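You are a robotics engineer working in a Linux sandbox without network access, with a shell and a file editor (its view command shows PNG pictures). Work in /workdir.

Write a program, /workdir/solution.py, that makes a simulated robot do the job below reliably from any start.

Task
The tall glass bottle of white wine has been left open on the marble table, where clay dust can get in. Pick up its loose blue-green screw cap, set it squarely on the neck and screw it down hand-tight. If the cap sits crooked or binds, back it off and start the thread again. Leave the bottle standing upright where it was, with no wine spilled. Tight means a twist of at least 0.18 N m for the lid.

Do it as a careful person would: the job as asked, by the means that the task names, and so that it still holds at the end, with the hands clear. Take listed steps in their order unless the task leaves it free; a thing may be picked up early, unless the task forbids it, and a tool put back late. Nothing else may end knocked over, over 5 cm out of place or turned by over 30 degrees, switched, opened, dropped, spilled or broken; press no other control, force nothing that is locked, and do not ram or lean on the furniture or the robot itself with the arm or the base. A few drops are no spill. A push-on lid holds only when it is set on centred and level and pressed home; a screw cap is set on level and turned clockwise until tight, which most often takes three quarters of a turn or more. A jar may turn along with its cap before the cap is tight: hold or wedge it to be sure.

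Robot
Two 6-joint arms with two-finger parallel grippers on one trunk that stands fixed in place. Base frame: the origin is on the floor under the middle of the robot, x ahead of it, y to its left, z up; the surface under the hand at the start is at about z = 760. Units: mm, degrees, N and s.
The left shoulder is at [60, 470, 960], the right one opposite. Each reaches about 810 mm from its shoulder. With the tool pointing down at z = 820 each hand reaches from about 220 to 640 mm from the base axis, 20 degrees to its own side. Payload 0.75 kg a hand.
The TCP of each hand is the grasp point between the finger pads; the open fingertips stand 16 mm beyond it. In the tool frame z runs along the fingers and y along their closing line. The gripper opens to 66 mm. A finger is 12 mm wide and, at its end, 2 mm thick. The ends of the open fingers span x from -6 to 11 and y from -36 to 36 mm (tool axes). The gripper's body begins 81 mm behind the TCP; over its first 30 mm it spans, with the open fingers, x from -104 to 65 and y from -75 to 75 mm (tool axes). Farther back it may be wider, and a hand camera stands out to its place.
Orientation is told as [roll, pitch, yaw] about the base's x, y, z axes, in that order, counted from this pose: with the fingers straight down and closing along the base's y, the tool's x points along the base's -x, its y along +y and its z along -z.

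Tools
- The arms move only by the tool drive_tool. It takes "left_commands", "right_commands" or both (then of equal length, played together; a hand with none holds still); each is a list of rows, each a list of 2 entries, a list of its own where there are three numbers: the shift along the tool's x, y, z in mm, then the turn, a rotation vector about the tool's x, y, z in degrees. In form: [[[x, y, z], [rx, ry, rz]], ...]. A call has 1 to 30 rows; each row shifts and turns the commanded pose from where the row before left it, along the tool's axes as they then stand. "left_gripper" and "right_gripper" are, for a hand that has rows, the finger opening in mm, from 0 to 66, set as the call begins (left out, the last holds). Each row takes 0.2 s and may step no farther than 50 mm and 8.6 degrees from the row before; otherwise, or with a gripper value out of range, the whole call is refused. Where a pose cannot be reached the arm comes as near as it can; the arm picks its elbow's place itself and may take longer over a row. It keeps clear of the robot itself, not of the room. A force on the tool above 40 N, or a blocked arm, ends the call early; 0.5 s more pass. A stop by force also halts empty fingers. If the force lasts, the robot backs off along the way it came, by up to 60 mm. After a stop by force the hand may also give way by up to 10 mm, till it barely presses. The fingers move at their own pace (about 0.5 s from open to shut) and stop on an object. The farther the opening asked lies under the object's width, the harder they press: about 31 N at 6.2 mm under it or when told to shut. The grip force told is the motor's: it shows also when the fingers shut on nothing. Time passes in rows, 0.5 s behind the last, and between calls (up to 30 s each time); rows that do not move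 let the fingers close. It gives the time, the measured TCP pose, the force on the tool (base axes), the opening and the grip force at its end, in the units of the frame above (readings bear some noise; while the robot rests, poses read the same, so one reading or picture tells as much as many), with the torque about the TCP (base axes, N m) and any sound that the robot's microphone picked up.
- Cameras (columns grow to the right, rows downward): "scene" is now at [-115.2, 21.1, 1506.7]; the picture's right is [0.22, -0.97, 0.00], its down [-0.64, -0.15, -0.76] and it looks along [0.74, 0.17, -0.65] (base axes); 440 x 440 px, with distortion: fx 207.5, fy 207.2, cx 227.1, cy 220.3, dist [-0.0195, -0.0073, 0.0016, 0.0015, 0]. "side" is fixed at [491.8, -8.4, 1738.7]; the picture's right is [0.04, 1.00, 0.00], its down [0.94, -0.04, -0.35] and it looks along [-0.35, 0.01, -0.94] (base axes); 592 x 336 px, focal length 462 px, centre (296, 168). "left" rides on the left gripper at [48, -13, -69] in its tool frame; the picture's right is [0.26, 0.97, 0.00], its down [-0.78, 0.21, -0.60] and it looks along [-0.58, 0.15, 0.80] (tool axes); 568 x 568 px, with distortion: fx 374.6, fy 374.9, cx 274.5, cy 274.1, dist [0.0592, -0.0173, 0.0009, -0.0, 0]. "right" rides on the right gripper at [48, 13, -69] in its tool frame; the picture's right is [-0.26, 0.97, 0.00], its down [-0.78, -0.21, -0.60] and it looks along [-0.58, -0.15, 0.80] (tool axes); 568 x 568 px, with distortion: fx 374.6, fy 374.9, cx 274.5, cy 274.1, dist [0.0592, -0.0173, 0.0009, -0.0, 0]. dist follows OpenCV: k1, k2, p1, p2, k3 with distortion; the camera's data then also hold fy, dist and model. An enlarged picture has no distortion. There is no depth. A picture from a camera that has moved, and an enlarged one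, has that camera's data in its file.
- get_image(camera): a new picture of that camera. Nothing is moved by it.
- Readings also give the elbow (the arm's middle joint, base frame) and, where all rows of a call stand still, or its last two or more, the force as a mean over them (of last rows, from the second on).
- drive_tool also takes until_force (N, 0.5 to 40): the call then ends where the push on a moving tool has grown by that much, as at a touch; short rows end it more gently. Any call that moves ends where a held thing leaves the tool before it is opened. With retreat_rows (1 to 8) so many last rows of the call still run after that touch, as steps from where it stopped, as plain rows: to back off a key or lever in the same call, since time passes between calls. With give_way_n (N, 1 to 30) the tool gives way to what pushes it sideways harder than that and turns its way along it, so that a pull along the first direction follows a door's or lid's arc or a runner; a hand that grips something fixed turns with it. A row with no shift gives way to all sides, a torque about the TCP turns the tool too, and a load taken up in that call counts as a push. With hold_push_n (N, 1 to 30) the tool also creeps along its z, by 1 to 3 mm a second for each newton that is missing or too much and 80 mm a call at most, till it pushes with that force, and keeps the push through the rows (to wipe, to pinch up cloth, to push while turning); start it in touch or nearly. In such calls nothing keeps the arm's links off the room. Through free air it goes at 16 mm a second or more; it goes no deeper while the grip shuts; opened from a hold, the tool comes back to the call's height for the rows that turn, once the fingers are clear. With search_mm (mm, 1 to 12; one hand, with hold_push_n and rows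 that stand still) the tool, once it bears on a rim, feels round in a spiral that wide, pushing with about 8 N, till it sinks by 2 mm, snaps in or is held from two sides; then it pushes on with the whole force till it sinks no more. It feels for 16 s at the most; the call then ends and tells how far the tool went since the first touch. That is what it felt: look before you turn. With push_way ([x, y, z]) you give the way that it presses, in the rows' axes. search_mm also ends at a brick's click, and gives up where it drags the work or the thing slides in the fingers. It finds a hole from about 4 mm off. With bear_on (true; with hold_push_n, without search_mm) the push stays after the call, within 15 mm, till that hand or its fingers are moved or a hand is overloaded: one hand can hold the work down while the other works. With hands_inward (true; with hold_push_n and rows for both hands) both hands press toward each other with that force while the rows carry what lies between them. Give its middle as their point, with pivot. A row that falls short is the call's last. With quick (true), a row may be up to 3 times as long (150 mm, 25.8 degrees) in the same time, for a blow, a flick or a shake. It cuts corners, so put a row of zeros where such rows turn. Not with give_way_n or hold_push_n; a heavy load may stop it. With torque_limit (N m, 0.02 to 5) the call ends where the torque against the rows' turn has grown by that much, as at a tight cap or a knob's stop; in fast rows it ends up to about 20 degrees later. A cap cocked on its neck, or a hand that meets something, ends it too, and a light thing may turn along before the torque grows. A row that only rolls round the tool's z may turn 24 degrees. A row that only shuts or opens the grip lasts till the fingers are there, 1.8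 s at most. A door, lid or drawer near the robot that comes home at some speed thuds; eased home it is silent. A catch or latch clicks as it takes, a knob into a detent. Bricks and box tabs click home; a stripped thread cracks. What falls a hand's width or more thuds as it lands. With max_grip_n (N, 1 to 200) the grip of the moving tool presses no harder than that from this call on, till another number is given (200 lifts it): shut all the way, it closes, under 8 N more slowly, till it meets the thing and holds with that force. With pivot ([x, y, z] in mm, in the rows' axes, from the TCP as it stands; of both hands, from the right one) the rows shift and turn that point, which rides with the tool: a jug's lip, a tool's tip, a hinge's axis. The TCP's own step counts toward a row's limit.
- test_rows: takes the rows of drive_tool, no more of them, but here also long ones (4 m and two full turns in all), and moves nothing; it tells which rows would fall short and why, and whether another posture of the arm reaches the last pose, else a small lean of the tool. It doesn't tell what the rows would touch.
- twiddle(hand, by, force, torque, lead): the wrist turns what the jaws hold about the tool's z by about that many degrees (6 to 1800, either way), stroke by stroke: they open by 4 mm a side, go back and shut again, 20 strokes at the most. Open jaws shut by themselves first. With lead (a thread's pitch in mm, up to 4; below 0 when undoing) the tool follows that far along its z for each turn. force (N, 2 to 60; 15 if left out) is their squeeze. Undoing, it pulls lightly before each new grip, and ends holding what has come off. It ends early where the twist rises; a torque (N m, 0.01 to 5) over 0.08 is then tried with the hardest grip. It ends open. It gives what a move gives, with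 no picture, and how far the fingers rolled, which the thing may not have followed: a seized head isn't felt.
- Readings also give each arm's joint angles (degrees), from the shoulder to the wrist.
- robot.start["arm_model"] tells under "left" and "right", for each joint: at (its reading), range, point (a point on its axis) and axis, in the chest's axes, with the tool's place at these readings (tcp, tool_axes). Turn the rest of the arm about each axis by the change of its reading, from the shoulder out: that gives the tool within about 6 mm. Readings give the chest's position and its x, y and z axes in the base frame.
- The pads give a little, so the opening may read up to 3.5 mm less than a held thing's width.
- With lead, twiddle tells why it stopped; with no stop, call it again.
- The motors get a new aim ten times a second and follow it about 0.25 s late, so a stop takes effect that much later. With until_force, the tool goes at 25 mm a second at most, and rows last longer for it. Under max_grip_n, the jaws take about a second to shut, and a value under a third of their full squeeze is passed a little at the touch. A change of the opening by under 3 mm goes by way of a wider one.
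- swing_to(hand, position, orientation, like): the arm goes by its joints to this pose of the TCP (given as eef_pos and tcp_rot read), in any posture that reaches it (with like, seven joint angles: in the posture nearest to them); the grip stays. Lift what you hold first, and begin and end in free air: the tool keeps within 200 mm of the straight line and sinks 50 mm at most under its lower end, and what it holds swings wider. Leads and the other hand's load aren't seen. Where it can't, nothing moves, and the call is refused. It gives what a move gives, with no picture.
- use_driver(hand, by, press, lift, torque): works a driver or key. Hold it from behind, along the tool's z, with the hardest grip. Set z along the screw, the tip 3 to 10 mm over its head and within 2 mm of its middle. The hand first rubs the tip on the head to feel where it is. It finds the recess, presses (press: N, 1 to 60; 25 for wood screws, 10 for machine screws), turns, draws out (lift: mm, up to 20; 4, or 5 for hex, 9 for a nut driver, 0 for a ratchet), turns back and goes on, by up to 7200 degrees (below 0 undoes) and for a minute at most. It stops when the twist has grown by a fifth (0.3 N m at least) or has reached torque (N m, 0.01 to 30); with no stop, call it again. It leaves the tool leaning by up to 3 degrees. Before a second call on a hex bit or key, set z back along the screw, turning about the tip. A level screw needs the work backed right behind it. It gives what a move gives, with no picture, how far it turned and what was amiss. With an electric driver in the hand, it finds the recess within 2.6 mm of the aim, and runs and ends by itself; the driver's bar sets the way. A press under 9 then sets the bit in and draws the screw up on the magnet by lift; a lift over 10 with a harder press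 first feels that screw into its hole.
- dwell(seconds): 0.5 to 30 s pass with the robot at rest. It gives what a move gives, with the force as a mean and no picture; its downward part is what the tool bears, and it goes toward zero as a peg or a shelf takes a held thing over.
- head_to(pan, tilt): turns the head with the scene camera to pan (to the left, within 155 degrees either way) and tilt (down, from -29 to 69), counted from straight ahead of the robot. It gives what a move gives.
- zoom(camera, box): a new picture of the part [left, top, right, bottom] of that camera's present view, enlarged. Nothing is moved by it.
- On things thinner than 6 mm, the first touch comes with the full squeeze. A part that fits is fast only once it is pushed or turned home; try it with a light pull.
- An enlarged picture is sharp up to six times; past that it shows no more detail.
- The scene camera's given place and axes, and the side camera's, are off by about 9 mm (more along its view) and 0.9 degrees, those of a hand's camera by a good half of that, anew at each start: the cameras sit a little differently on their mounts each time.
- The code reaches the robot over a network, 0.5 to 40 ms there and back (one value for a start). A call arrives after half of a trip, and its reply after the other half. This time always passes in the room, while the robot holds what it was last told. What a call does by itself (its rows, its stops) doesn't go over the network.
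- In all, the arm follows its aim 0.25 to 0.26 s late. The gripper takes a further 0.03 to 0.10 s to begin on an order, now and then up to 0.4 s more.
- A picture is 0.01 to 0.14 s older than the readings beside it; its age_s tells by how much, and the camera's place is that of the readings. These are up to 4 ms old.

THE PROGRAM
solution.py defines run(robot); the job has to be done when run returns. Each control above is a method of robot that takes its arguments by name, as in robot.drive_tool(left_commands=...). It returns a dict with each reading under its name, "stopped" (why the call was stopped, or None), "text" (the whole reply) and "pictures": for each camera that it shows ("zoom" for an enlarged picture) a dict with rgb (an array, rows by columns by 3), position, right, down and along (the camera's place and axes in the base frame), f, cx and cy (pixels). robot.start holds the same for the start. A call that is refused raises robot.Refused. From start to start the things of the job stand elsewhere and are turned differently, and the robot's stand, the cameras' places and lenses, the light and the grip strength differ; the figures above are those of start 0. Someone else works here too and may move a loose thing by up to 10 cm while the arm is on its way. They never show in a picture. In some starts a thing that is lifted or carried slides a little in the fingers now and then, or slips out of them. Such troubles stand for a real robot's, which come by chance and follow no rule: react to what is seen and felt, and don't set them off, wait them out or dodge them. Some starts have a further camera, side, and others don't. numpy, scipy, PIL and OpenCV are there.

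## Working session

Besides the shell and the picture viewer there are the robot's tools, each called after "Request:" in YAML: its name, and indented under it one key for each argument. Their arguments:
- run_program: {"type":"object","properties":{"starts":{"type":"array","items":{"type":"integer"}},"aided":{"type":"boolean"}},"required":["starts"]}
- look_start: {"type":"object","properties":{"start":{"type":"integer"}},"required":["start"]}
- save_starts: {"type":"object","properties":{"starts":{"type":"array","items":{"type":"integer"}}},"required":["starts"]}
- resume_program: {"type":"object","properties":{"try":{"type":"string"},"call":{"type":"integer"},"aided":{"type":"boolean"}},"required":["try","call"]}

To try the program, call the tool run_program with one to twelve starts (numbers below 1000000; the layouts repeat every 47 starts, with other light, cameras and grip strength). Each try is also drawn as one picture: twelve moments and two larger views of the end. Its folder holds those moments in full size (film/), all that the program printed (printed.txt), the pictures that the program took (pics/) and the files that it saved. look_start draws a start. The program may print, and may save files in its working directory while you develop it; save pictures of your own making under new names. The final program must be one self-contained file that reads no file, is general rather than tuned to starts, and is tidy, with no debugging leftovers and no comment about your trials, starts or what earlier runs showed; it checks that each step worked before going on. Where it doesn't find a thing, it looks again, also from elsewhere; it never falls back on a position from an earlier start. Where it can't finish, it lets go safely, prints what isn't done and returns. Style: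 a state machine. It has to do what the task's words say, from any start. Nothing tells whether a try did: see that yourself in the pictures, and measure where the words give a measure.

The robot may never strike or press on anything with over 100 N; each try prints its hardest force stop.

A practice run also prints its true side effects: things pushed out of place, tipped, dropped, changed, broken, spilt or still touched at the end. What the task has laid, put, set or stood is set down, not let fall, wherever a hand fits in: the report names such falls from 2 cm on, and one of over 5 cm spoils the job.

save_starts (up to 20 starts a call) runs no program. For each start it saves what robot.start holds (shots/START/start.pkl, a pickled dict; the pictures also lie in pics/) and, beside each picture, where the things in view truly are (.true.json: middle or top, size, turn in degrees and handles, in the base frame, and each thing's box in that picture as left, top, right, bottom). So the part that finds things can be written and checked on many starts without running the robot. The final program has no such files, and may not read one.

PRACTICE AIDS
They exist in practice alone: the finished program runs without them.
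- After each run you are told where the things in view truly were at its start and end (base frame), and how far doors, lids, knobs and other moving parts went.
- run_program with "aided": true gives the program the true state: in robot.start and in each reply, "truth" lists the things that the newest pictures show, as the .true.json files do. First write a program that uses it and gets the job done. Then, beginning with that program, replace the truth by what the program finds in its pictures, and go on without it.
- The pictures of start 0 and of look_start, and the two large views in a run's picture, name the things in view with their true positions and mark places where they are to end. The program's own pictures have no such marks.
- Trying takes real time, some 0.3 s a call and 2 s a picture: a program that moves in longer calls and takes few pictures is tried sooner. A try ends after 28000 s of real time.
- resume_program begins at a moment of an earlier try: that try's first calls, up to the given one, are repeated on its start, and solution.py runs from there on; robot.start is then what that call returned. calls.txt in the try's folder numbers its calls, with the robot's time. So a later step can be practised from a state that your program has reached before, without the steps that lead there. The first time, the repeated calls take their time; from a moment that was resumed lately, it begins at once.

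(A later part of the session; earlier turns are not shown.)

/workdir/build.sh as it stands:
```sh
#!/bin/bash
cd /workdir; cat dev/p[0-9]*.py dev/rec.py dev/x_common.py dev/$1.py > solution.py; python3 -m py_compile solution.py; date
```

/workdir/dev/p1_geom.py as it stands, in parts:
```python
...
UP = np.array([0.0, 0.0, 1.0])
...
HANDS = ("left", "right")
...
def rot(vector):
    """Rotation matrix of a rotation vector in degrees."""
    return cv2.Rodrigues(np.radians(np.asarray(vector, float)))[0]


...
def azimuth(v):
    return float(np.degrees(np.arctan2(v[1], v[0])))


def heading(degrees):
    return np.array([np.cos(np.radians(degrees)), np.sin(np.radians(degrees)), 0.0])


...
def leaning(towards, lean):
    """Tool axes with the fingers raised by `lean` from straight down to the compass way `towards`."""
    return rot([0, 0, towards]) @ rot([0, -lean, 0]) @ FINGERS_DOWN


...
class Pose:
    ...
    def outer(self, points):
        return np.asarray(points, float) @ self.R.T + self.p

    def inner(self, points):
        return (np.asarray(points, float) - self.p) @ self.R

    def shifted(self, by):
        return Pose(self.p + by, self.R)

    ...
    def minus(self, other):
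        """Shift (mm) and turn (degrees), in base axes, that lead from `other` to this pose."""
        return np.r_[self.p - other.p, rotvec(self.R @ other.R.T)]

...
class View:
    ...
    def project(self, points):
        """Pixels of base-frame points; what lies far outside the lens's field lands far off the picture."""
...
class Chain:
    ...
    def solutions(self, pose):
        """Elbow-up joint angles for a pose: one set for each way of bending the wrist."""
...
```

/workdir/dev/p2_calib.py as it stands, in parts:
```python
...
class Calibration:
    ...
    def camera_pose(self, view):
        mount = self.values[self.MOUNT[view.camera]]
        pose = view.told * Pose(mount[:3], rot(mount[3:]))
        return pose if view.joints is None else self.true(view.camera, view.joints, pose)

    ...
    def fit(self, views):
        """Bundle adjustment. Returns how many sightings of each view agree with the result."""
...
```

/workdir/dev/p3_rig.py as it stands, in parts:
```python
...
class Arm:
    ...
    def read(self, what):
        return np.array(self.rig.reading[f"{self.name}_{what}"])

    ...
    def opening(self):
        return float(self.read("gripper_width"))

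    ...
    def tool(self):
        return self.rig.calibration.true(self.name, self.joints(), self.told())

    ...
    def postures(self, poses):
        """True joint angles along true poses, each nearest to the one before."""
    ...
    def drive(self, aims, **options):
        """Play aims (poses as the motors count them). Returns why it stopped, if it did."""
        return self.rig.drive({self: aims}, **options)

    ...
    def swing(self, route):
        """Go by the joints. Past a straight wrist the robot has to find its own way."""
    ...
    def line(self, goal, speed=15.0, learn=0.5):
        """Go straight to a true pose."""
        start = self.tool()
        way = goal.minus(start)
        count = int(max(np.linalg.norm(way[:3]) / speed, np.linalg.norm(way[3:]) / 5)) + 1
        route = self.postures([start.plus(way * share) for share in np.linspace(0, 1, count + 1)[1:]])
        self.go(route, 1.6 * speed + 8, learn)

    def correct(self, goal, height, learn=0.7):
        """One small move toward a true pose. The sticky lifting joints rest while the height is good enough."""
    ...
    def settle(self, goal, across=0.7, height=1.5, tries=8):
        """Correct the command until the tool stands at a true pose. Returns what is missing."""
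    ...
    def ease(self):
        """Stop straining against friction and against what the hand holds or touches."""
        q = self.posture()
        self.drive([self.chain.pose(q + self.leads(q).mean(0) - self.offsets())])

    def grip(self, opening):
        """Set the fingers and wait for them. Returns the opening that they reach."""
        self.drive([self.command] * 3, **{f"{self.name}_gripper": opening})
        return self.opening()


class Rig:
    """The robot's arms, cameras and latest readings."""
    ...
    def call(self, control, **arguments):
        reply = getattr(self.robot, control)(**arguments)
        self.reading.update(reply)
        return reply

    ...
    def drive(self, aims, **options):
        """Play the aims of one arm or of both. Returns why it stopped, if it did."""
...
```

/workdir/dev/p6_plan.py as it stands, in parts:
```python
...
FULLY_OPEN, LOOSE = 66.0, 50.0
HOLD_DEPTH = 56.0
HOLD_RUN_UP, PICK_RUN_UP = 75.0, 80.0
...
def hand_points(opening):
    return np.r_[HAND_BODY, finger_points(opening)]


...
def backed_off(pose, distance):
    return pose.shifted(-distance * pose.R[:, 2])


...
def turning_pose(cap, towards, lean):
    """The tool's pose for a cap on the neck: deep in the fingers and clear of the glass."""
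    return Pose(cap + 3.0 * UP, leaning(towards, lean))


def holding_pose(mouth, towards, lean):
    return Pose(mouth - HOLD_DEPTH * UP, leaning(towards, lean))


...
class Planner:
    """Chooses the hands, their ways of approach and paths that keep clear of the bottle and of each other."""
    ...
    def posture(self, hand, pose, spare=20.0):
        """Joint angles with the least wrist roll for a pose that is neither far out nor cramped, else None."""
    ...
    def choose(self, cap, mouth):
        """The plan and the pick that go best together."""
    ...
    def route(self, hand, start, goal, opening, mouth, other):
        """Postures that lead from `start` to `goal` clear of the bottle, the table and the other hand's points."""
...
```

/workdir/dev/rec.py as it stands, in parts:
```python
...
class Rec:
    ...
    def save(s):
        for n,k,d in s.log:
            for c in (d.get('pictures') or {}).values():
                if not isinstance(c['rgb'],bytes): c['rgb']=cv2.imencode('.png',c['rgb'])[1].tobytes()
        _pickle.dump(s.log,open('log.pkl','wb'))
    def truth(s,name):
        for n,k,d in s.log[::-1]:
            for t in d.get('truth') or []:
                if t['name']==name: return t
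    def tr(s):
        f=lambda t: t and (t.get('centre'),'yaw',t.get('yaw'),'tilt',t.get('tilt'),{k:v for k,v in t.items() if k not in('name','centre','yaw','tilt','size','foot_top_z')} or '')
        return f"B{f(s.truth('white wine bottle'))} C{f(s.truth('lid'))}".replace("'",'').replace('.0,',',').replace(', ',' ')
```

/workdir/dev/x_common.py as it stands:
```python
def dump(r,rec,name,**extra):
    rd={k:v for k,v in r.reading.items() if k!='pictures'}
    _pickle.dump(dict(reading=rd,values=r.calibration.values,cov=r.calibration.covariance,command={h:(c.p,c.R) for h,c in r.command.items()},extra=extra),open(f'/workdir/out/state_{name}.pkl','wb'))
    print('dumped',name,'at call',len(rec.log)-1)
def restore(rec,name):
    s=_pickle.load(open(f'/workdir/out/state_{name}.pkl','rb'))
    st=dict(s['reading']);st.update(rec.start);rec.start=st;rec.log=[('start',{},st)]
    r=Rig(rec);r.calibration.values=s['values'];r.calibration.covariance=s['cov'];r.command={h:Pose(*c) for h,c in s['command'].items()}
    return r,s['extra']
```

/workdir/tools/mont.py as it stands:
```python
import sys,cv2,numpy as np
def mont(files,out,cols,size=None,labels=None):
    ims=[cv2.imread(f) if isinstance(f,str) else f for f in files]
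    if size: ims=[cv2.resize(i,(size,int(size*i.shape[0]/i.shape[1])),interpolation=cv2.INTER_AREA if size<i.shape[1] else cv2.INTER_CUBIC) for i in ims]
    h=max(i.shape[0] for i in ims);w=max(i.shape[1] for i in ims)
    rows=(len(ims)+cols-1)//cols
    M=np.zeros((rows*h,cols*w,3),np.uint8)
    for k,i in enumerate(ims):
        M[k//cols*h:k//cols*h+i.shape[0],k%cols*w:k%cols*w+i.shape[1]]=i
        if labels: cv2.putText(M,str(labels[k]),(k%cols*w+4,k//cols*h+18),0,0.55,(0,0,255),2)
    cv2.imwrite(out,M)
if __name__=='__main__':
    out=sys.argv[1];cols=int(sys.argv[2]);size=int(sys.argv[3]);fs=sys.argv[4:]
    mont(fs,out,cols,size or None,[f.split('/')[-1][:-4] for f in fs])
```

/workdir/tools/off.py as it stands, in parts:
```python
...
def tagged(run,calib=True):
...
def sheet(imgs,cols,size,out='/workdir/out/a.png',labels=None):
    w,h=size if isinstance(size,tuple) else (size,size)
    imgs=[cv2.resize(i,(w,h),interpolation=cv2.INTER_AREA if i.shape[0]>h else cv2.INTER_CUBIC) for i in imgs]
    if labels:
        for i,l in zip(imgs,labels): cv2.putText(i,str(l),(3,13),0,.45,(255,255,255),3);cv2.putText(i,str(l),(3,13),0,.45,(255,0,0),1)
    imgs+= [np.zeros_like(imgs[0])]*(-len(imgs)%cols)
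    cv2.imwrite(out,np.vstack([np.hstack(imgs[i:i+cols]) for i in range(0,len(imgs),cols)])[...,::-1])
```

View /workdir/out/a.png

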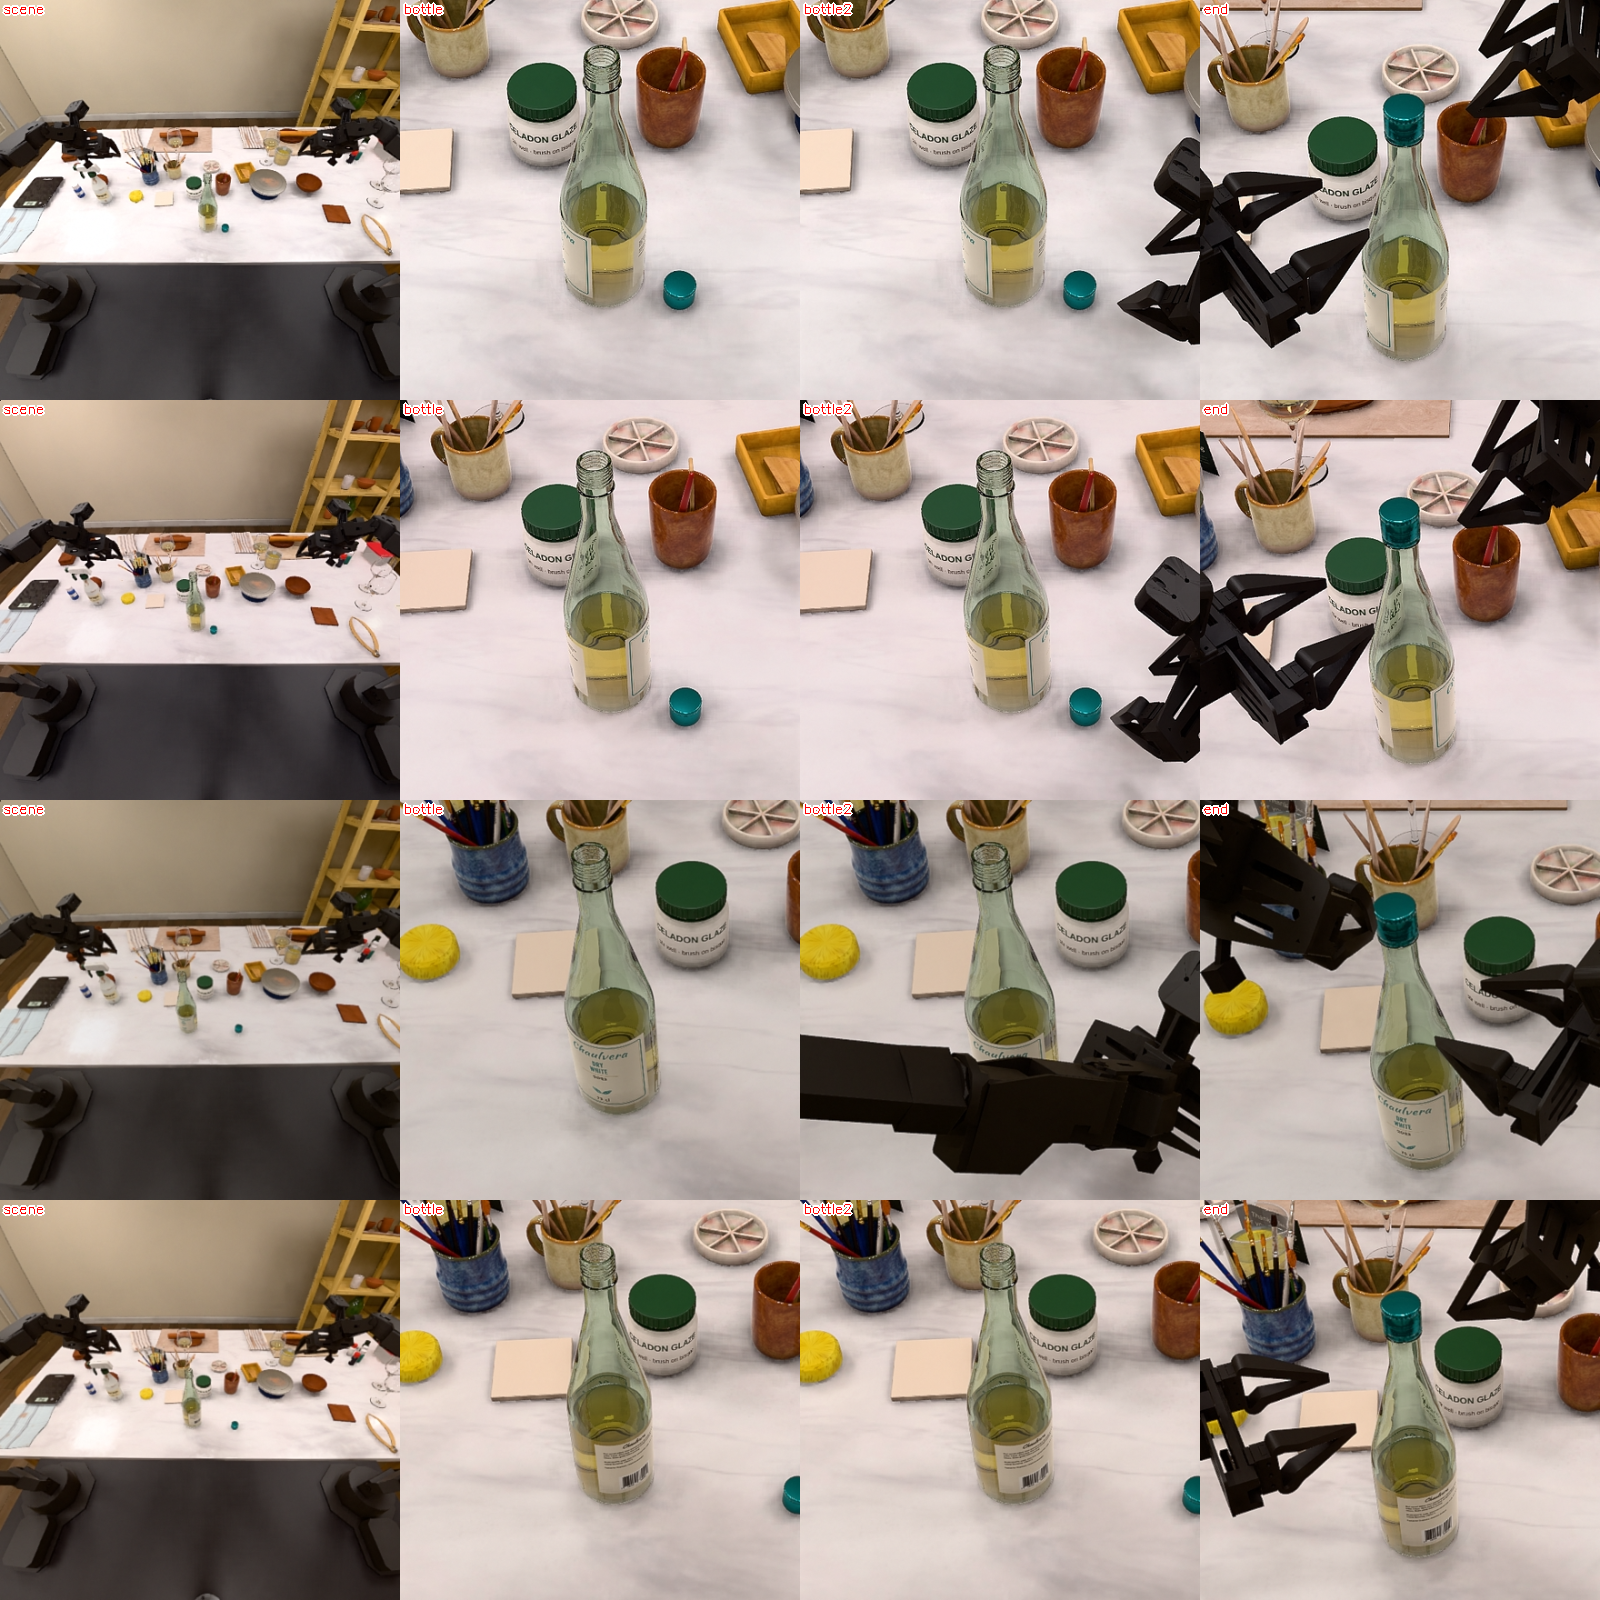

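```bash
cd /workdir && python3 - <<'E'
exec(open('/workdir/tools/off.py').read())
im=[];lb=[]
for run,tags in (('021_start97',('zdone',)),('021_start102',('zdone','zhover9')),('020_start100',('zhover22',))):
    L,V,c=tagged(run);seen=set()
    for v in V:
        if v.tag in tags and v.tag not in seen: seen.add(v.tag);im.append(v.rgb);lb.append(v.tag)
im=[(255*(i/255.)**.7).astype(np.uint8) for i in im]
sheet(im,2,780,labels=lb)
print(L[0][2]['truth'][:2])
E
grep -h -A12 '"lid"' shots/0/pics/*scene.true.json | head -30
```

```text
[{'name': 'white wine bottle', 'centre': [388.0, 191.0, 908.0], 'size': [79.0, 79.0, 296.0], 'yaw': -158.0, 'tilt': 0, 'foot_top_z': [760.0, 1056.0]}, {'name': 'unfired clay tile', 'centre': [450.0, -535.0, 765.0], 'size': [100.0, 100.0, 10.0], 'yaw': 174.0, 'tilt': 0, 'foot_top_z': [760.0, 770.0]}]
{"time_s": 0.0, "things": [{"name": "white wine bottle", "centre": [389.0, 41.0, 908.0], "size": [79.0, 79.0, 296.0], "yaw": 18.0, "tilt": 0, "foot_top_z": [760.0, 1056.0], "box": [240, 222, 262, 285]}, {"name": "lid", "centre": [370.0, -70.0, 772.0], "size": [33.0, 33.0, 24.0], "yaw": -180.0, "tilt": 0, "foot_top_z": [760.0, 784.0], "box": [273, 281, 282, 291]}, {"name": "glaze jar lid", "centre": [580.0, 70.0, 844.0], "size": [75.0, 74.0, 15.0], "yaw": -90.0, "tilt": 0, "foot_top_z": [836.0, 851.0], "box": [243, 224, 251, 238]}, {"name": "stirring stick", "centre": [579.0, -80.0, 853.0], "size": [16.0, 4.0, 180.0], "yaw": -177.0, "tilt": 21, "foot_top_z": [766.0, 940.0]}, {"name": "glaze brush", "centre": [571.0, -70.0, 854.0], "size": [18.0, 9.0, 190.0], "yaw": -174.0, "tilt": 27, "foot_top_z": [765.0, 943.0]}]}
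```

View /workdir/out/a.png

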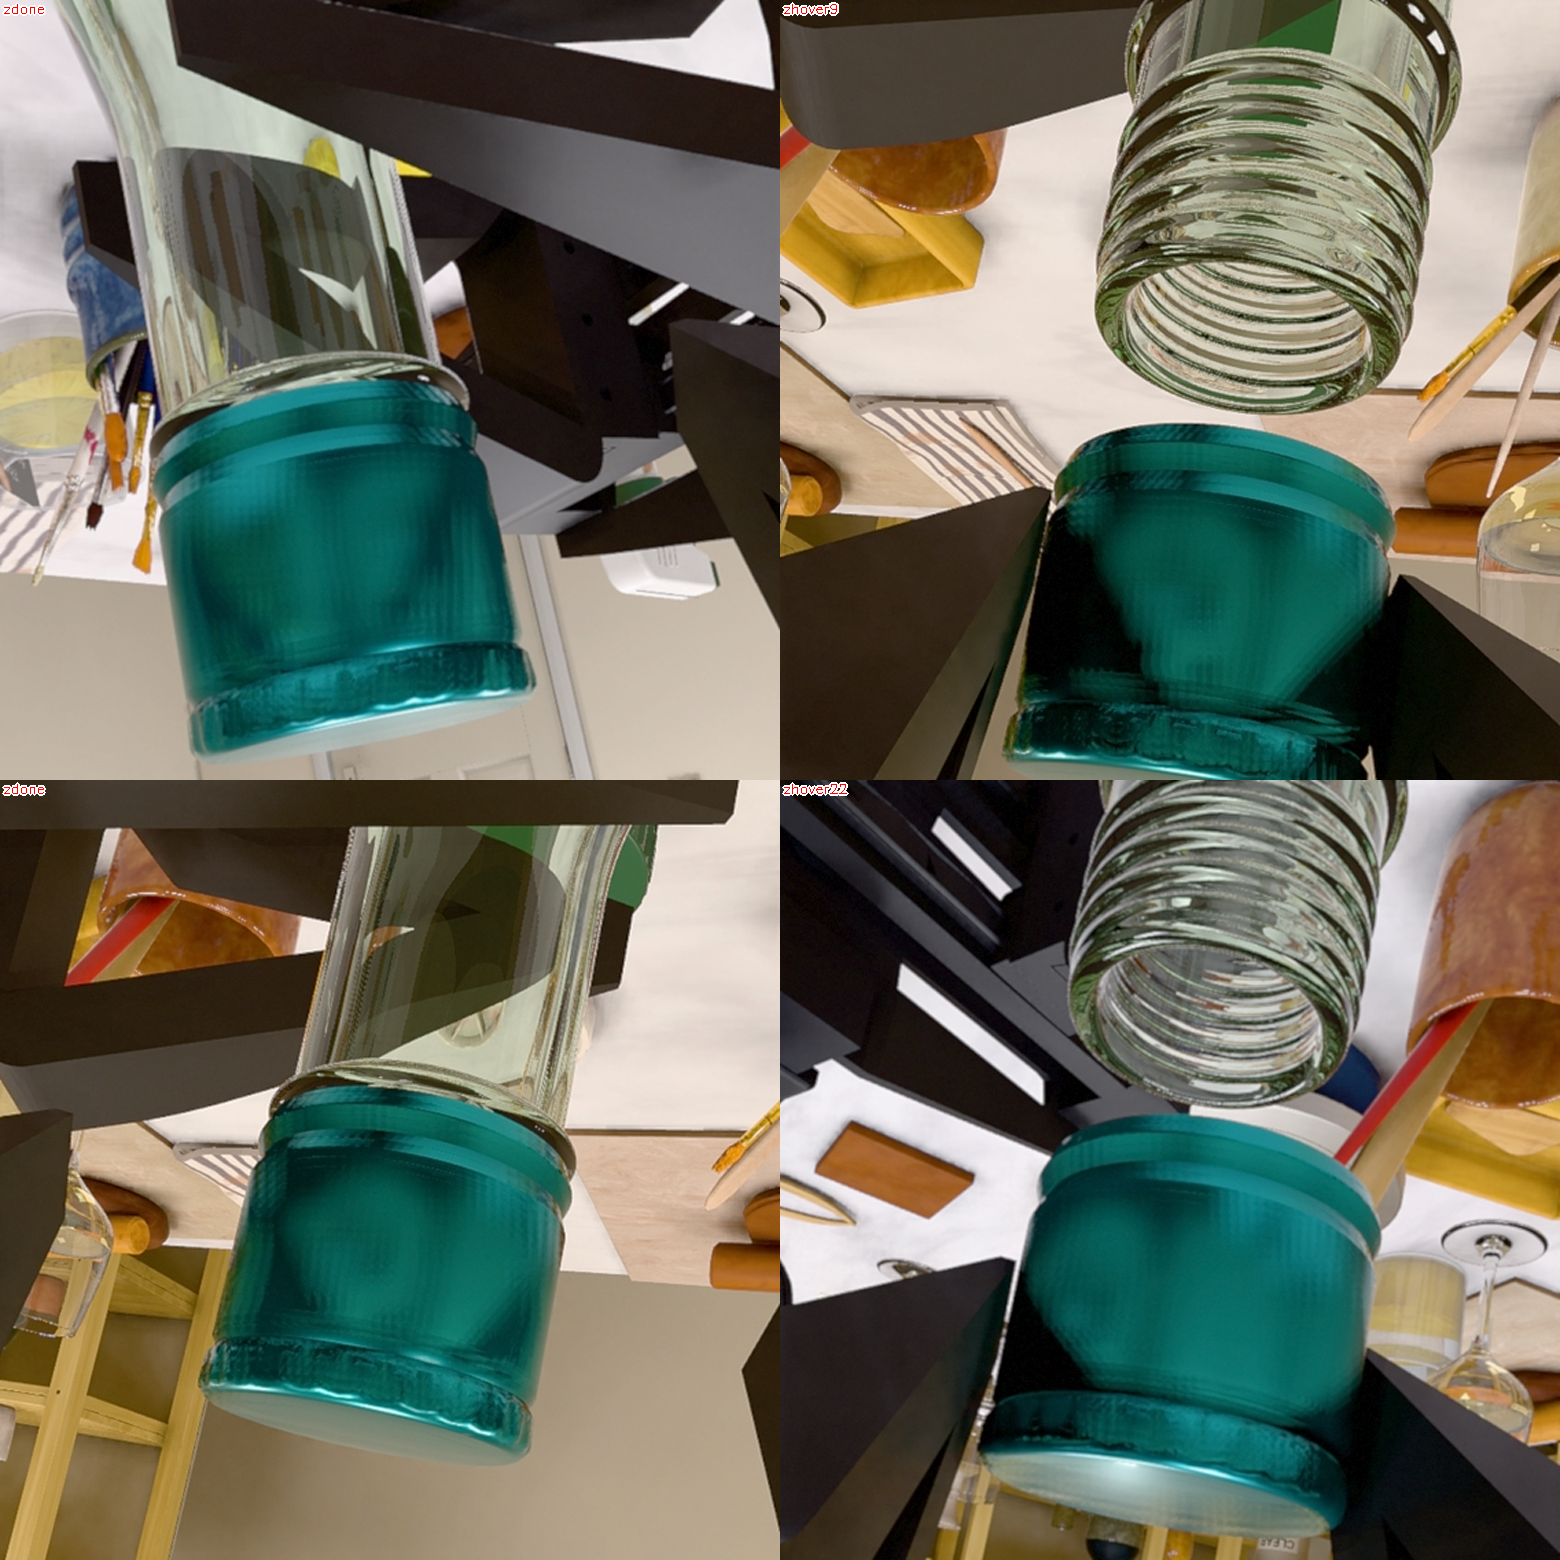

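```bash
cd /workdir && cat > dev/c2.py <<'E'
SURVEY = [(54, 360, 1150, 44, 10, 0), (32, 340, 1130, 59, 25, 0), (44, 390, 1128, 54, 45, 0), (60, 330, 1130, 14, 35, 0),
          (34, 310, 1160, 4, 5, 0), (42, 360, 1140, 39, 22, 30), (24, 380, 1135, 29, 40, -20)]
def run(robot):
    rec=Rec(robot);r=Rig(rec);P=Planner(r.chains);A=r.arms;out=open('diag.txt','w');ref={}
    def look(cam,tag,at=None,half=None):
        box=None
        if at is not None:
            v=ref[cam];u=np.clip(v.project(at),half,v.size[0]-half);box=[u[0]-half,u[1]-half,u[0]+half,u[1]+half]
        v=r.look(cam,box);rec.log[-1][1]['tag']=tag
        if at is None: ref[cam]=v
        return v
    def TB():
        t=rec.truth('white wine bottle');return np.r_[t['centre'][:2],1056.]
    def TC(): 
        t=rec.truth('lid');return np.array(t['centre']) if t else None
    def say(tag,miss=None): print(f"[{len(rec.log)-1}] {tag} t={r.reading['t']:.0f}",'' if miss is None else miss.round(1),rec.tr(),file=out)
    def go(a,pose,opening=66):
        o=A[HANDS[a.name=='left']];q=P.posture(a.name,pose,5)
        a.swing(P.route(a.name,a.posture(),q,opening,B,o.tool().outer(hand_points(o.opening()))))
    def lost(a):
        if a.opening()<20:
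            print('DROPPED');r.call('dwell',seconds=2);look('scene','dropped');say('dropped');return True
    try:
        r.call('head_to',pan=0,tilt=48)
        V=[]
        for az,rad,z,way,lean,roll in SURVEY:
            aims={}
            for h,s in zip(HANDS,(-1,1)):
                ch=r.chains[h];p=np.r_[(ch.shoulder+rad*heading(s*az))[:2],z]
                aims[A[h]]=A[h].aims([[q for q in ch.solutions(Pose(p,leaning(s*way,lean)@rot([0,0,-s*roll]))) if q[4]>0][0]],35)[0]
            r.drive(aims);V+=[look(h,'survey') for h in HANDS]
        look('scene','scene')
        V+=[look('scene','tile',[560,y,830],70) for y in (150,-150)]
        n=r.calibration.fit(V);print(n,r.calibration.values.round(1).tolist(),file=out)
        ref['scene'].pose=r.calibration.camera_pose(ref['scene'])
        look('scene','wide',[420,30,860],110)
        B=TB();look('scene','bottle',B-[0,0,170],50);C=TC();look('scene','cap',C,37);B=TB();C=TC()
        for attempt in range(3):
            plan,G=P.choose(C,B);h=plan.capper;a=A[h];print(plan,file=out);G=G.shifted(3*UP)
            go(a,backed_off(G,PICK_RUN_UP));look(h,'prepick');look('scene','bottle2',B-[0,0,170],50);say('prepick')
            moved=np.linalg.norm(TC()-C)+np.linalg.norm(TB()-B);B=TB();C=TC()
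            if moved<4: break
            print('MOVED');say('MOVED');a.line(a.tool().shifted(60*UP))
        g=backed_off(G,30);a.line(g);m=a.settle(g,2,3);look(h,'near');say('near',m)
        if np.linalg.norm(TC()-C)>4: print('MOVED1');return
        a.line(G.shifted(2*UP),8);m=a.settle(G,1.5,1.5);look(h,'at');say('at',m)
        w=a.grip(0);look(h,'shut');say(f'shut {w}')
        a.line(G.shifted(25*UP));a.line(backed_off(G,PICK_RUN_UP).shifted(15*UP));look(h,'lift');say(f'lift {a.opening()}')
        local=G.inner(C-12*UP)
        def over(way,height,back=0):
            R=leaning(way,plan.lean);return Pose(B+height*UP-back*heading(way)-R@local,R)
        hi,lo=plan.stroke;way=hi if h=='right' else lo
        go(a,over(way,52,60),32);look(h,'standby');say(f'standby {a.opening()}')
        if lost(a): return
        if np.linalg.norm(TB()-B)>4: print('MOVED2');return
        local=a.tool().inner(TC()-12*UP);look(h,'zstandby',B,110)
        k=plan.holder and A[plan.holder]
        if k:
            H=holding_pose(B,plan.hold_way,plan.hold_lean)
            go(k,backed_off(H,HOLD_RUN_UP));look(k.name,'prehold');say('prehold')
            if np.linalg.norm(TB()-B)>4: print('MOVED3');return
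        for height,back in((24,14),(17,0)):
            g=over(way,height,back);a.line(g);m=a.settle(g,1,2);look(h,'hover');look(h,'zhover',B+(height-8)*UP,150);look('scene','shover',B+10*UP,37)
            if k: look(k.name,'khover',B+10*UP,80)
            say(f'hover {a.opening()}',m)
            if lost(a): return
        seated=False
        for attempt in range(8):
            want=B+[(0,0,0),(0,0,0),(1,0,0),(0,1,0),(-1,0,0),(0,-1,0),(1,1,0),(-1,-1,0)][attempt]
            t=a.tool();g=Pose(t.p+want+12*UP-TC(),g.R);zs=[];a.line(g.shifted(7*UP));a.settle(g.shifted(6*UP),.7,2);z=4
            for i in range(14):
                z-=2.5;a.correct(g.shifted(z*UP),0,learn=np.array([.5,0,0,.5,.5,.5]));m=a.tool().minus(g);zs.append('(%.1f %.1f)'%(np.hypot(*m[:2]),m[2]))
                if m[2]-z>8: break
            look(h,'seated' if m[2]<-12 else 'retry');look(h,'zseated' if m[2]<-12 else 'zretry',B,150);look('scene','sseated',B,37)
            say(f'down {" ".join(zs)}')
            if m[2]<-12: seated=True;break
            a.line(g.shifted(17*UP));look(h,'hover');look(h,'zhover',B+9*UP,150)
        if not seated: return
        cap=a.tool().outer(local)+12*UP
        a.ease();a.grip(66);a.line(backed_off(a.tool(),25));look(h,'released');look(h,'zreleased',B-12*UP,130);say('released')
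        if k:
            look(k.name,'prehold2');k.line(backed_off(H,30));look(k.name,'nearhold');k.line(H);m=k.settle(H,1.2,3);look(k.name,'athold');w=k.grip(0);look(k.name,'held');say(f'hold {w}',m)
        total=0;stops=0;N=int(round((hi-lo)/7));ways=np.linspace(hi,lo,N+1)
        def part(i,push):
            a.go(a.postures([turning_pose(cap-push*UP,w,plan.lean) for w in np.linspace(ways[i],ways[i+1],3)[1:]]))
            rec.log[-1][1]['tag']=f'part{i}'
            return r.reading[h+'_torque'][2]
        def back():
            a0=azimuth(a.tool().R[:,2]);a.go(a.postures([turning_pose(cap,w,plan.lean) for w in np.linspace(a0,hi,int(abs(hi-a0)/6.5)+2)[1:]]),learn=.5)
        a.line(turning_pose(cap,way,plan.lean));a.grip(LOOSE);back();a.settle(turning_pose(cap,hi,plan.lean),1.5,2)
        dry=np.array([part(i,0) for i in range(N)]);print('dry',dry,file=out);back()
        for n in range(12):
            g=turning_pose(cap,hi,plan.lean);m=a.settle(g,1.2,2)
            if n==0: look(h,'loose')
            a.ease();w=a.grip(0)
            if n==0: look(h,'regrip')
            a0=azimuth(a.tool().R[:,2]);ex=[];op=[];hz=[]
            for i in range(N):
                ex.append(part(i,3 if k else 20)-dry[i]);op.append(a.opening());hz.append((k or a).read('torque')[2])
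                if ex[-1]>0.3 or op[-1]<w-1.5 or (stops and i>=2): break
            turned=a0-azimuth(a.tool().R[:,2]);total+=turned;cap[2]-=turned/100
            look(h,'stroke')
            say(f"stroke {turned:.0f} total {total:.0f} G {r.reading[h+'_gripper_force']} ex {np.round(ex,2)} w {w} {op[-1]} hz {np.round(hz,2)}")
            a.ease();a.grip(LOOSE);stops+=bool(stops or max(ex)>.3 or op[-1]<w-1.5)
            if stops==2: break
            back()
        a.grip(66);t=a.tool();a.line(backed_off(t,25))
        if k: k.ease();k.grip(66);k.line(backed_off(k.tool(),HOLD_RUN_UP))
        look(h,'done');look(h,'zdone',B-12*UP,130);a.line(backed_off(t,90))
        look('scene','end',B-[0,0,150],50);say('end')
    except Trouble as e: print('TROUBLE',e)
    finally: rec.save();out.close()
E
sed -i 's/^HOLD_DEPTH = 56.0/HOLD_DEPTH = 53.0/' dev/p6_plan.py; ./build.sh c2
```

```text
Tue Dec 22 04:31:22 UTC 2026
```

Request:
run_program:
  starts: [99,103,104,105,106,107,108,109]
  aided: true

```text
start 99: the program crashed; ended at 32 s after 41 calls; force stops 0; side effects: wine bottle/cap is still touched; picture: runs/023_start99/film.png
truly, at the start (base frame, mm): white wine bottle middle [242.0, 344.0, 908.0], turned 106.0 degrees; glaze jar lid middle [361.0, 460.0, 844.0], turned -45.0 degrees; stirring stick middle [466.0, 353.0, 853.0], turned -132.0 degrees; glaze brush middle [454.0, 354.0, 854.0], turned -129.0 degrees; glaze jar middle [361.0, 460.0, 804.0], turned -45.0 degrees; brush beaker middle [474.0, 375.0, 808.0], turned -135.0 degrees; round paintbrush middle [389.0, 623.0, 827.0], turned -140.0 degrees; round-end wooden modelling tool middle [399.0, 627.0, 832.0], turned -114.0 degrees; wedge-end wooden modelling tool middle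 [406.0, 638.0, 837.0], turned -138.0 degrees; pointed wooden modelling tool middle [358.0, 661.0, 842.0], turned -108.0 degrees; slant-end wooden modelling tool middle [383.0, 673.0, 847.0], turned -105.0 degrees; pointed wooden modelling tool middle [369.0, 664.0, 833.0], turned -128.0 degrees; lid middle [311.0, 212.0, 772.0], turned -135.0 degrees; bisque tile middle [233.0, 544.0, 764.0], turned -131.0 degrees; mop paintbrush middle [298.0, 692.0, 829.0], turned -117.0 degrees; detail paintbrush middle [299.0, 711.0, 849.0], turned -80.0 degrees
truly, at the end (base frame, mm): white wine bottle middle [242.0, 344.0, 908.0], turned 106.0 degrees; lid middle [259.0, 182.0, 843.0], turned -132.0 degrees; glaze brush middle [454.0, 354.0, 854.0], turned -129.0 degrees; stirring stick middle [466.0, 353.0, 853.0], turned -132.0 degrees; brush beaker middle [474.0, 375.0, 808.0], turned -135.0 degrees; glaze jar lid middle [361.0, 460.0, 844.0], turned -45.0 degrees; glaze jar middle [361.0, 460.0, 804.0], turned -45.0 degrees; bisque tile middle [233.0, 544.0, 764.0], turned -131.0 degrees; banding wheel top middle [636.0, 226.0, 817.0], turned to 0.0 degrees (shut 0.0, open 360.0); banding wheel middle [636.0, 226.0, 781.0], turned -135.0 degrees; tapered wooden rib middle [659.0, 365.0, 772.0], turned -118.0 degrees
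truly, parts that move: banding wheel top turns from 0 (shut) to 360 (open) degrees: 0 at the start, 0 to 0 on the way, 0 at the end
Traceback (most recent call last):
  File "solution.py", line 805, in run
    go(a,over(way,52,60),32);look(h,'standby');say(f'standby {a.opening()}')
    ~~^^^^^^^^^^^^^^^^^^^^^^
  File "solution.py", line 771, in go
    a.swing(P.route(a.name,a.posture(),q,opening,B,o.tool().outer(hand_points(o.opening()))))
            ~~~~~~~^^^^^^^^^^^^^^^^^^^^^^^^^^^^^^^^^^^^^^^^^^^^^^^^^^^^^^^^^^^^^^^^^^^^^^^^^
  File "solution.py", line 706, in route
    wanted = min(30, room(start, start) - 4, room(goal, goal) - 4)
                                             ~~~~^^^^^^^^^^^^
  File "solution.py", line 695, in room
    count = int(np.abs(b - a).max() / 4) + 3
                       ~~^~~
TypeError: unsupported operand type(s) for -: 'NoneType' and 'NoneType'

start 103: the program ran to its end; ended at 181 s after 207 calls; force stops 0; side effects: none; picture: runs/023_start103/film.png
truly, at the start (base frame, mm): white wine bottle middle [474.0, -39.0, 908.0], turned -91.0 degrees; small spray bottle trigger middle [543.0, 498.0, 940.0], turned to -0.0 degrees (shut 0.0, open 20.0); small spray bottle middle [549.0, 469.0, 872.0], turned -80.0 degrees; lid middle [370.0, -120.0, 772.0], turned 180.0 degrees; stirring stick middle [579.0, -130.0, 853.0], turned -177.0 degrees; glaze brush middle [571.0, -120.0, 854.0], turned -174.0 degrees; bottle cap middle [580.0, 600.0, 829.0], turned -90.0 degrees
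truly, at the end (base frame, mm): white wine bottle middle [472.0, -40.0, 908.0], turned -90.0 degrees; lid middle [472.0, -40.0, 1047.0], turned -62.0 degrees; glaze jar lid middle [580.0, 20.0, 844.0], turned -90.0 degrees; glaze jar middle [580.0, 20.0, 804.0], turned -90.0 degrees; stirring stick middle [579.0, -130.0, 853.0], turned -177.0 degrees; glaze brush middle [571.0, -120.0, 854.0], turned -174.0 degrees; brush beaker middle [600.0, -120.0, 808.0], turned 180.0 degrees; bisque tile middle [550.0, 170.0, 764.0], turned -176.0 degrees; round paintbrush middle [715.0, 115.0, 827.0], turned 175.0 degrees; round-end wooden modelling tool middle [725.0, 111.0, 832.0], turned -159.0 degrees; wedge-end wooden modelling tool middle [738.0, 114.0, 837.0], turned 177.0 degrees; pointed wooden modelling tool middle [721.0, 164.0, 842.0], turned -153.0 degrees; pointed wooden modelling tool middle [731.0, 159.0, 833.0], turned -173.0 degrees; slant-end wooden modelling tool middle [747.0, 155.0, 847.0], turned -150.0 degrees; mop paintbrush middle [700.0, 228.0, 829.0], turned -162.0 degrees; tool mug middle [730.0, 147.0, 800.0], turned 64.0 degrees
truly, parts that move: small spray bottle trigger turns from 0 (shut) to 20 (open) degrees: -0 at the start, -0 to -0 on the way, -0 at the end; banding wheel top turns from 0 (shut) to 360 (open) degrees: 0 at the start, 0 to 0 on the way, 0 at the end

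start 104: the program ran to its end; ended at 165 s after 188 calls; force stops 0; side effects: none; picture: runs/023_start104/film.png
truly, at the start (base frame, mm): white wine bottle middle [360.0, 60.0, 908.0], turned -10.0 degrees; unfired clay tile middle [450.0, -585.0, 765.0], turned 174.0 degrees; lid middle [370.0, -70.0, 772.0], turned -180.0 degrees; glaze jar lid middle [580.0, 70.0, 844.0], turned -90.0 degrees
truly, at the end (base frame, mm): white wine bottle middle [362.0, 61.0, 908.0], turned -11.0 degrees; lid middle [362.0, 61.0, 1048.0], turned -54.0 degrees; glaze jar lid middle [580.0, 70.0, 844.0], turned -90.0 degrees; glaze jar middle [580.0, 70.0, 804.0], turned -90.0 degrees; bisque tile middle [550.0, 220.0, 764.0], turned -176.0 degrees; glaze brush middle [571.0, -70.0, 854.0], turned -174.0 degrees; stirring stick middle [579.0, -80.0, 853.0], turned -177.0 degrees; brush beaker middle [600.0, -70.0, 808.0], turned -180.0 degrees; small round sponge middle [560.0, 360.0, 774.0]; round paintbrush middle [715.0, 166.0, 827.0], turned 175.0 degrees; round paintbrush middle [666.0, 332.0, 847.0], turned -148.0 degrees; round-end wooden modelling tool middle [725.0, 161.0, 832.0], turned -159.0 degrees; pointed wooden modelling tool middle [721.0, 214.0, 842.0], turned -153.0 degrees; mop paintbrush middle [700.0, 279.0, 829.0], turned -162.0 degrees
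truly, parts that move: small spray bottle trigger turns from 0 (shut) to 20 (open) degrees: -0 at the start, -0 to -0 on the way, -0 at the end; banding wheel top turns from 0 (shut) to 360 (open) degrees: 0 at the start, 0 to 0 on the way, 0 at the end

start 105: the program ran to its end; ended at 197 s after 222 calls; force stops 0; side effects: none; picture: runs/023_start105/film.png
truly, at the start (base frame, mm): white wine bottle middle [479.0, 17.0, 908.0], turned -74.0 degrees; lid middle [370.0, -70.0, 772.0], turned -180.0 degrees; stirring stick middle [579.0, -80.0, 853.0], turned -177.0 degrees; glaze jar lid middle [580.0, 70.0, 844.0], turned -90.0 degrees
truly, at the end (base frame, mm): white wine bottle middle [480.0, 15.0, 908.0], turned -73.0 degrees; lid middle [480.0, 15.0, 1048.0], turned -63.0 degrees; glaze jar lid middle [580.0, 70.0, 844.0], turned -90.0 degrees; glaze jar middle [580.0, 70.0, 804.0], turned -90.0 degrees; stirring stick middle [579.0, -80.0, 853.0], turned -177.0 degrees; glaze brush middle [571.0, -70.0, 854.0], turned -174.0 degrees; bisque tile middle [550.0, 220.0, 764.0], turned -176.0 degrees; brush beaker middle [600.0, -70.0, 808.0], turned -180.0 degrees; round paintbrush middle [715.0, 166.0, 827.0], turned 175.0 degrees; round-end wooden modelling tool middle [725.0, 161.0, 832.0], turned -159.0 degrees; wedge-end wooden modelling tool middle [738.0, 164.0, 837.0], turned 177.0 degrees; pointed wooden modelling tool middle [721.0, 214.0, 842.0], turned -153.0 degrees; pointed wooden modelling tool middle [731.0, 209.0, 833.0], turned -173.0 degrees; mop paintbrush middle [700.0, 279.0, 829.0], turned -162.0 degrees; slant-end wooden modelling tool middle [747.0, 205.0, 847.0], turned -150.0 degrees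; tool mug middle [730.0, 197.0, 800.0], turned 64.0 degrees
truly, parts that move: small spray bottle trigger turns from 0 (shut) to 20 (open) degrees: -0 at the start, -0 to -0 on the way, -0 at the end; banding wheel top turns from 0 (shut) to 360 (open) degrees: 0 at the start, 0 to 0 on the way, 0 at the end

start 106: the program ran to its end; ended at 178 s after 194 calls; force stops 0; side effects: none; picture: runs/023_start106/film.png
truly, at the start (base frame, mm): white wine bottle middle [450.0, 104.0, 908.0], turned 145.0 degrees; lid middle [370.0, -70.0, 772.0], turned 180.0 degrees; stirring stick middle [579.0, -80.0, 853.0], turned -177.0 degrees; glaze brush middle [571.0, -70.0, 854.0], turned -174.0 degrees
truly, at the end (base frame, mm): white wine bottle middle [451.0, 103.0, 908.0], turned 141.0 degrees; lid middle [451.0, 103.0, 1048.0], turned -144.0 degrees; glaze jar lid middle [580.0, 70.0, 844.0], turned -90.0 degrees; stirring stick middle [579.0, -80.0, 853.0], turned -177.0 degrees; glaze brush middle [571.0, -70.0, 854.0], turned -174.0 degrees; glaze jar middle [580.0, 70.0, 804.0], turned -90.0 degrees; brush beaker middle [600.0, -70.0, 808.0], turned 180.0 degrees; bisque tile middle [550.0, 220.0, 764.0], turned -176.0 degrees; round paintbrush middle [715.0, 165.0, 827.0], turned 175.0 degrees; round-end wooden modelling tool middle [725.0, 161.0, 832.0], turned -159.0 degrees; wedge-end wooden modelling tool middle [738.0, 164.0, 837.0], turned 177.0 degrees; pointed wooden modelling tool middle [721.0, 214.0, 842.0], turned -153.0 degrees; pointed wooden modelling tool middle [731.0, 209.0, 833.0], turned -173.0 degrees; slant-end wooden modelling tool middle [747.0, 205.0, 847.0], turned -150.0 degrees; tool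 mug middle [730.0, 197.0, 800.0], turned 64.0 degrees; mop paintbrush middle [700.0, 278.0, 829.0], turned -162.0 degrees
truly, parts that move: small spray bottle trigger turns from 0 (shut) to 20 (open) degrees: -0 at the start, -0 to -0 on the way, -0 at the end; banding wheel top turns from 0 (shut) to 360 (open) degrees: 0 at the start, 0 to 0 on the way, 0 at the end

start 107: the program ran to its end; ended at 174 s after 192 calls; force stops 0; side effects: none; picture: runs/023_start107/film.png
truly, at the start (base frame, mm): white wine bottle middle [449.0, 102.0, 908.0], turned 104.0 degrees; lid middle [370.0, -70.0, 772.0], turned -180.0 degrees; glaze jar lid middle [580.0, 70.0, 844.0], turned -90.0 degrees; stirring stick middle [579.0, -80.0, 853.0], turned -177.0 degrees; glaze brush middle [571.0, -70.0, 854.0], turned -174.0 degrees
truly, at the end (base frame, mm): white wine bottle middle [452.0, 102.0, 908.0], turned 104.0 degrees; lid middle [452.0, 102.0, 1047.0], turned -132.0 degrees; glaze jar lid middle [580.0, 70.0, 844.0], turned -90.0 degrees; stirring stick middle [579.0, -80.0, 853.0], turned -177.0 degrees; glaze brush middle [571.0, -70.0, 854.0], turned -174.0 degrees; glaze jar middle [580.0, 70.0, 804.0], turned -90.0 degrees; brush beaker middle [600.0, -70.0, 808.0], turned -180.0 degrees; bisque tile middle [550.0, 220.0, 764.0], turned -176.0 degrees; round paintbrush middle [715.0, 166.0, 827.0], turned 175.0 degrees; round-end wooden modelling tool middle [725.0, 161.0, 832.0], turned -159.0 degrees; wedge-end wooden modelling tool middle [738.0, 164.0, 837.0], turned 177.0 degrees; pointed wooden modelling tool middle [721.0, 214.0, 842.0], turned -153.0 degrees; pointed wooden modelling tool middle [731.0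, 209.0, 833.0], turned -173.0 degrees; slant-end wooden modelling tool middle [747.0, 205.0, 847.0], turned -150.0 degrees; tool mug middle [730.0, 197.0, 800.0], turned 64.0 degrees; mop paintbrush middle [700.0, 279.0, 829.0], turned -162.0 degrees
truly, parts that move: banding wheel top turns from 0 (shut) to 360 (open) degrees: 0 at the start, 0 to 0 on the way, 0 at the end; small spray bottle trigger turns from 0 (shut) to 20 (open) degrees: -0 at the start, -0 to -0 on the way, -0 at the end

start 108: the program ran to its end; ended at 172 s after 197 calls; force stops 0; side effects: none; picture: runs/023_start108/film.png
truly, at the start (base frame, mm): white wine bottle middle [379.0, 41.0, 908.0], turned -5.0 degrees; lid middle [370.0, -70.0, 772.0], turned 180.0 degrees; glaze jar lid middle [580.0, 70.0, 844.0], turned -90.0 degrees; stirring stick middle [579.0, -80.0, 853.0], turned -177.0 degrees
truly, at the end (base frame, mm): white wine bottle middle [382.0, 42.0, 908.0], turned -11.0 degrees; lid middle [382.0, 42.0, 1048.0], turned -51.0 degrees; glaze jar lid middle [580.0, 70.0, 844.0], turned -90.0 degrees; glaze jar middle [580.0, 70.0, 804.0], turned -90.0 degrees; glaze brush middle [571.0, -70.0, 854.0], turned -174.0 degrees; stirring stick middle [579.0, -80.0, 853.0], turned -177.0 degrees; bisque tile middle [550.0, 220.0, 764.0], turned -176.0 degrees; brush beaker middle [600.0, -70.0, 808.0], turned 180.0 degrees; small round sponge middle [560.0, 360.0, 774.0]; round paintbrush middle [715.0, 165.0, 827.0], turned 175.0 degrees; round-end wooden modelling tool middle [725.0, 161.0, 832.0], turned -159.0 degrees; round paintbrush middle [666.0, 332.0, 847.0], turned -148.0 degrees; pointed wooden modelling tool middle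 [721.0, 214.0, 842.0], turned -153.0 degrees; mop paintbrush middle [700.0, 278.0, 829.0], turned -162.0 degrees; wedge-end wooden modelling tool middle [738.0, 164.0, 837.0], turned 177.0 degrees; pointed wooden modelling tool middle [731.0, 209.0, 833.0], turned -173.0 degrees
truly, parts that move: small spray bottle trigger turns from 0 (shut) to 20 (open) degrees: -0 at the start, -0 to -0 on the way, -0 at the end; banding wheel top turns from 0 (shut) to 360 (open) degrees: 0 at the start, 0 to 0 on the way, 0 at the end

start 109: the program ran to its end; ended at 167 s after 192 calls; force stops 0; side effects: none; picture: runs/023_start109/film.png
truly, at the start (base frame, mm): white wine bottle middle [401.0, 25.0, 908.0], turned -58.0 degrees; lid middle [370.0, -120.0, 772.0], turned 180.0 degrees; stirring stick middle [579.0, -130.0, 853.0], turned -177.0 degrees; glaze brush middle [571.0, -120.0, 854.0], turned -174.0 degrees
truly, at the end (base frame, mm): white wine bottle middle [403.0, 24.0, 908.0], turned -61.0 degrees; lid middle [403.0, 24.0, 1048.0], turned -52.0 degrees; glaze jar lid middle [580.0, 20.0, 844.0], turned -90.0 degrees; glaze jar middle [580.0, 20.0, 804.0], turned -90.0 degrees; bisque tile middle [550.0, 170.0, 764.0], turned -176.0 degrees; stirring stick middle [579.0, -130.0, 853.0], turned -177.0 degrees; glaze brush middle [571.0, -120.0, 854.0], turned -174.0 degrees; brush beaker middle [600.0, -120.0, 808.0], turned 180.0 degrees; small round sponge middle [560.0, 310.0, 774.0]; round paintbrush middle [666.0, 282.0, 847.0], turned -148.0 degrees; round paintbrush middle [715.0, 115.0, 827.0], turned 175.0 degrees; round-end wooden modelling tool middle [725.0, 111.0, 832.0], turned -159.0 degrees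; mop paintbrush middle [700.0, 228.0, 829.0], turned -162.0 degrees; pointed wooden modelling tool middle [721.0, 164.0, 842.0], turned -153.0 degrees; pointed wooden modelling tool middle [731.0, 159.0, 833.0], turned -173.0 degrees; flat paintbrush middle [709.0, 234.0, 834.0], turned -163.0 degrees
truly, parts that move: small spray bottle trigger turns from 0 (shut) to 20 (open) degrees: -0 at the start, -0 to -0 on the way, -0 at the end; banding wheel top turns from 0 (shut) to 360 (open) degrees: 0 at the start, 0 to 0 on the way, 0 at the end
```

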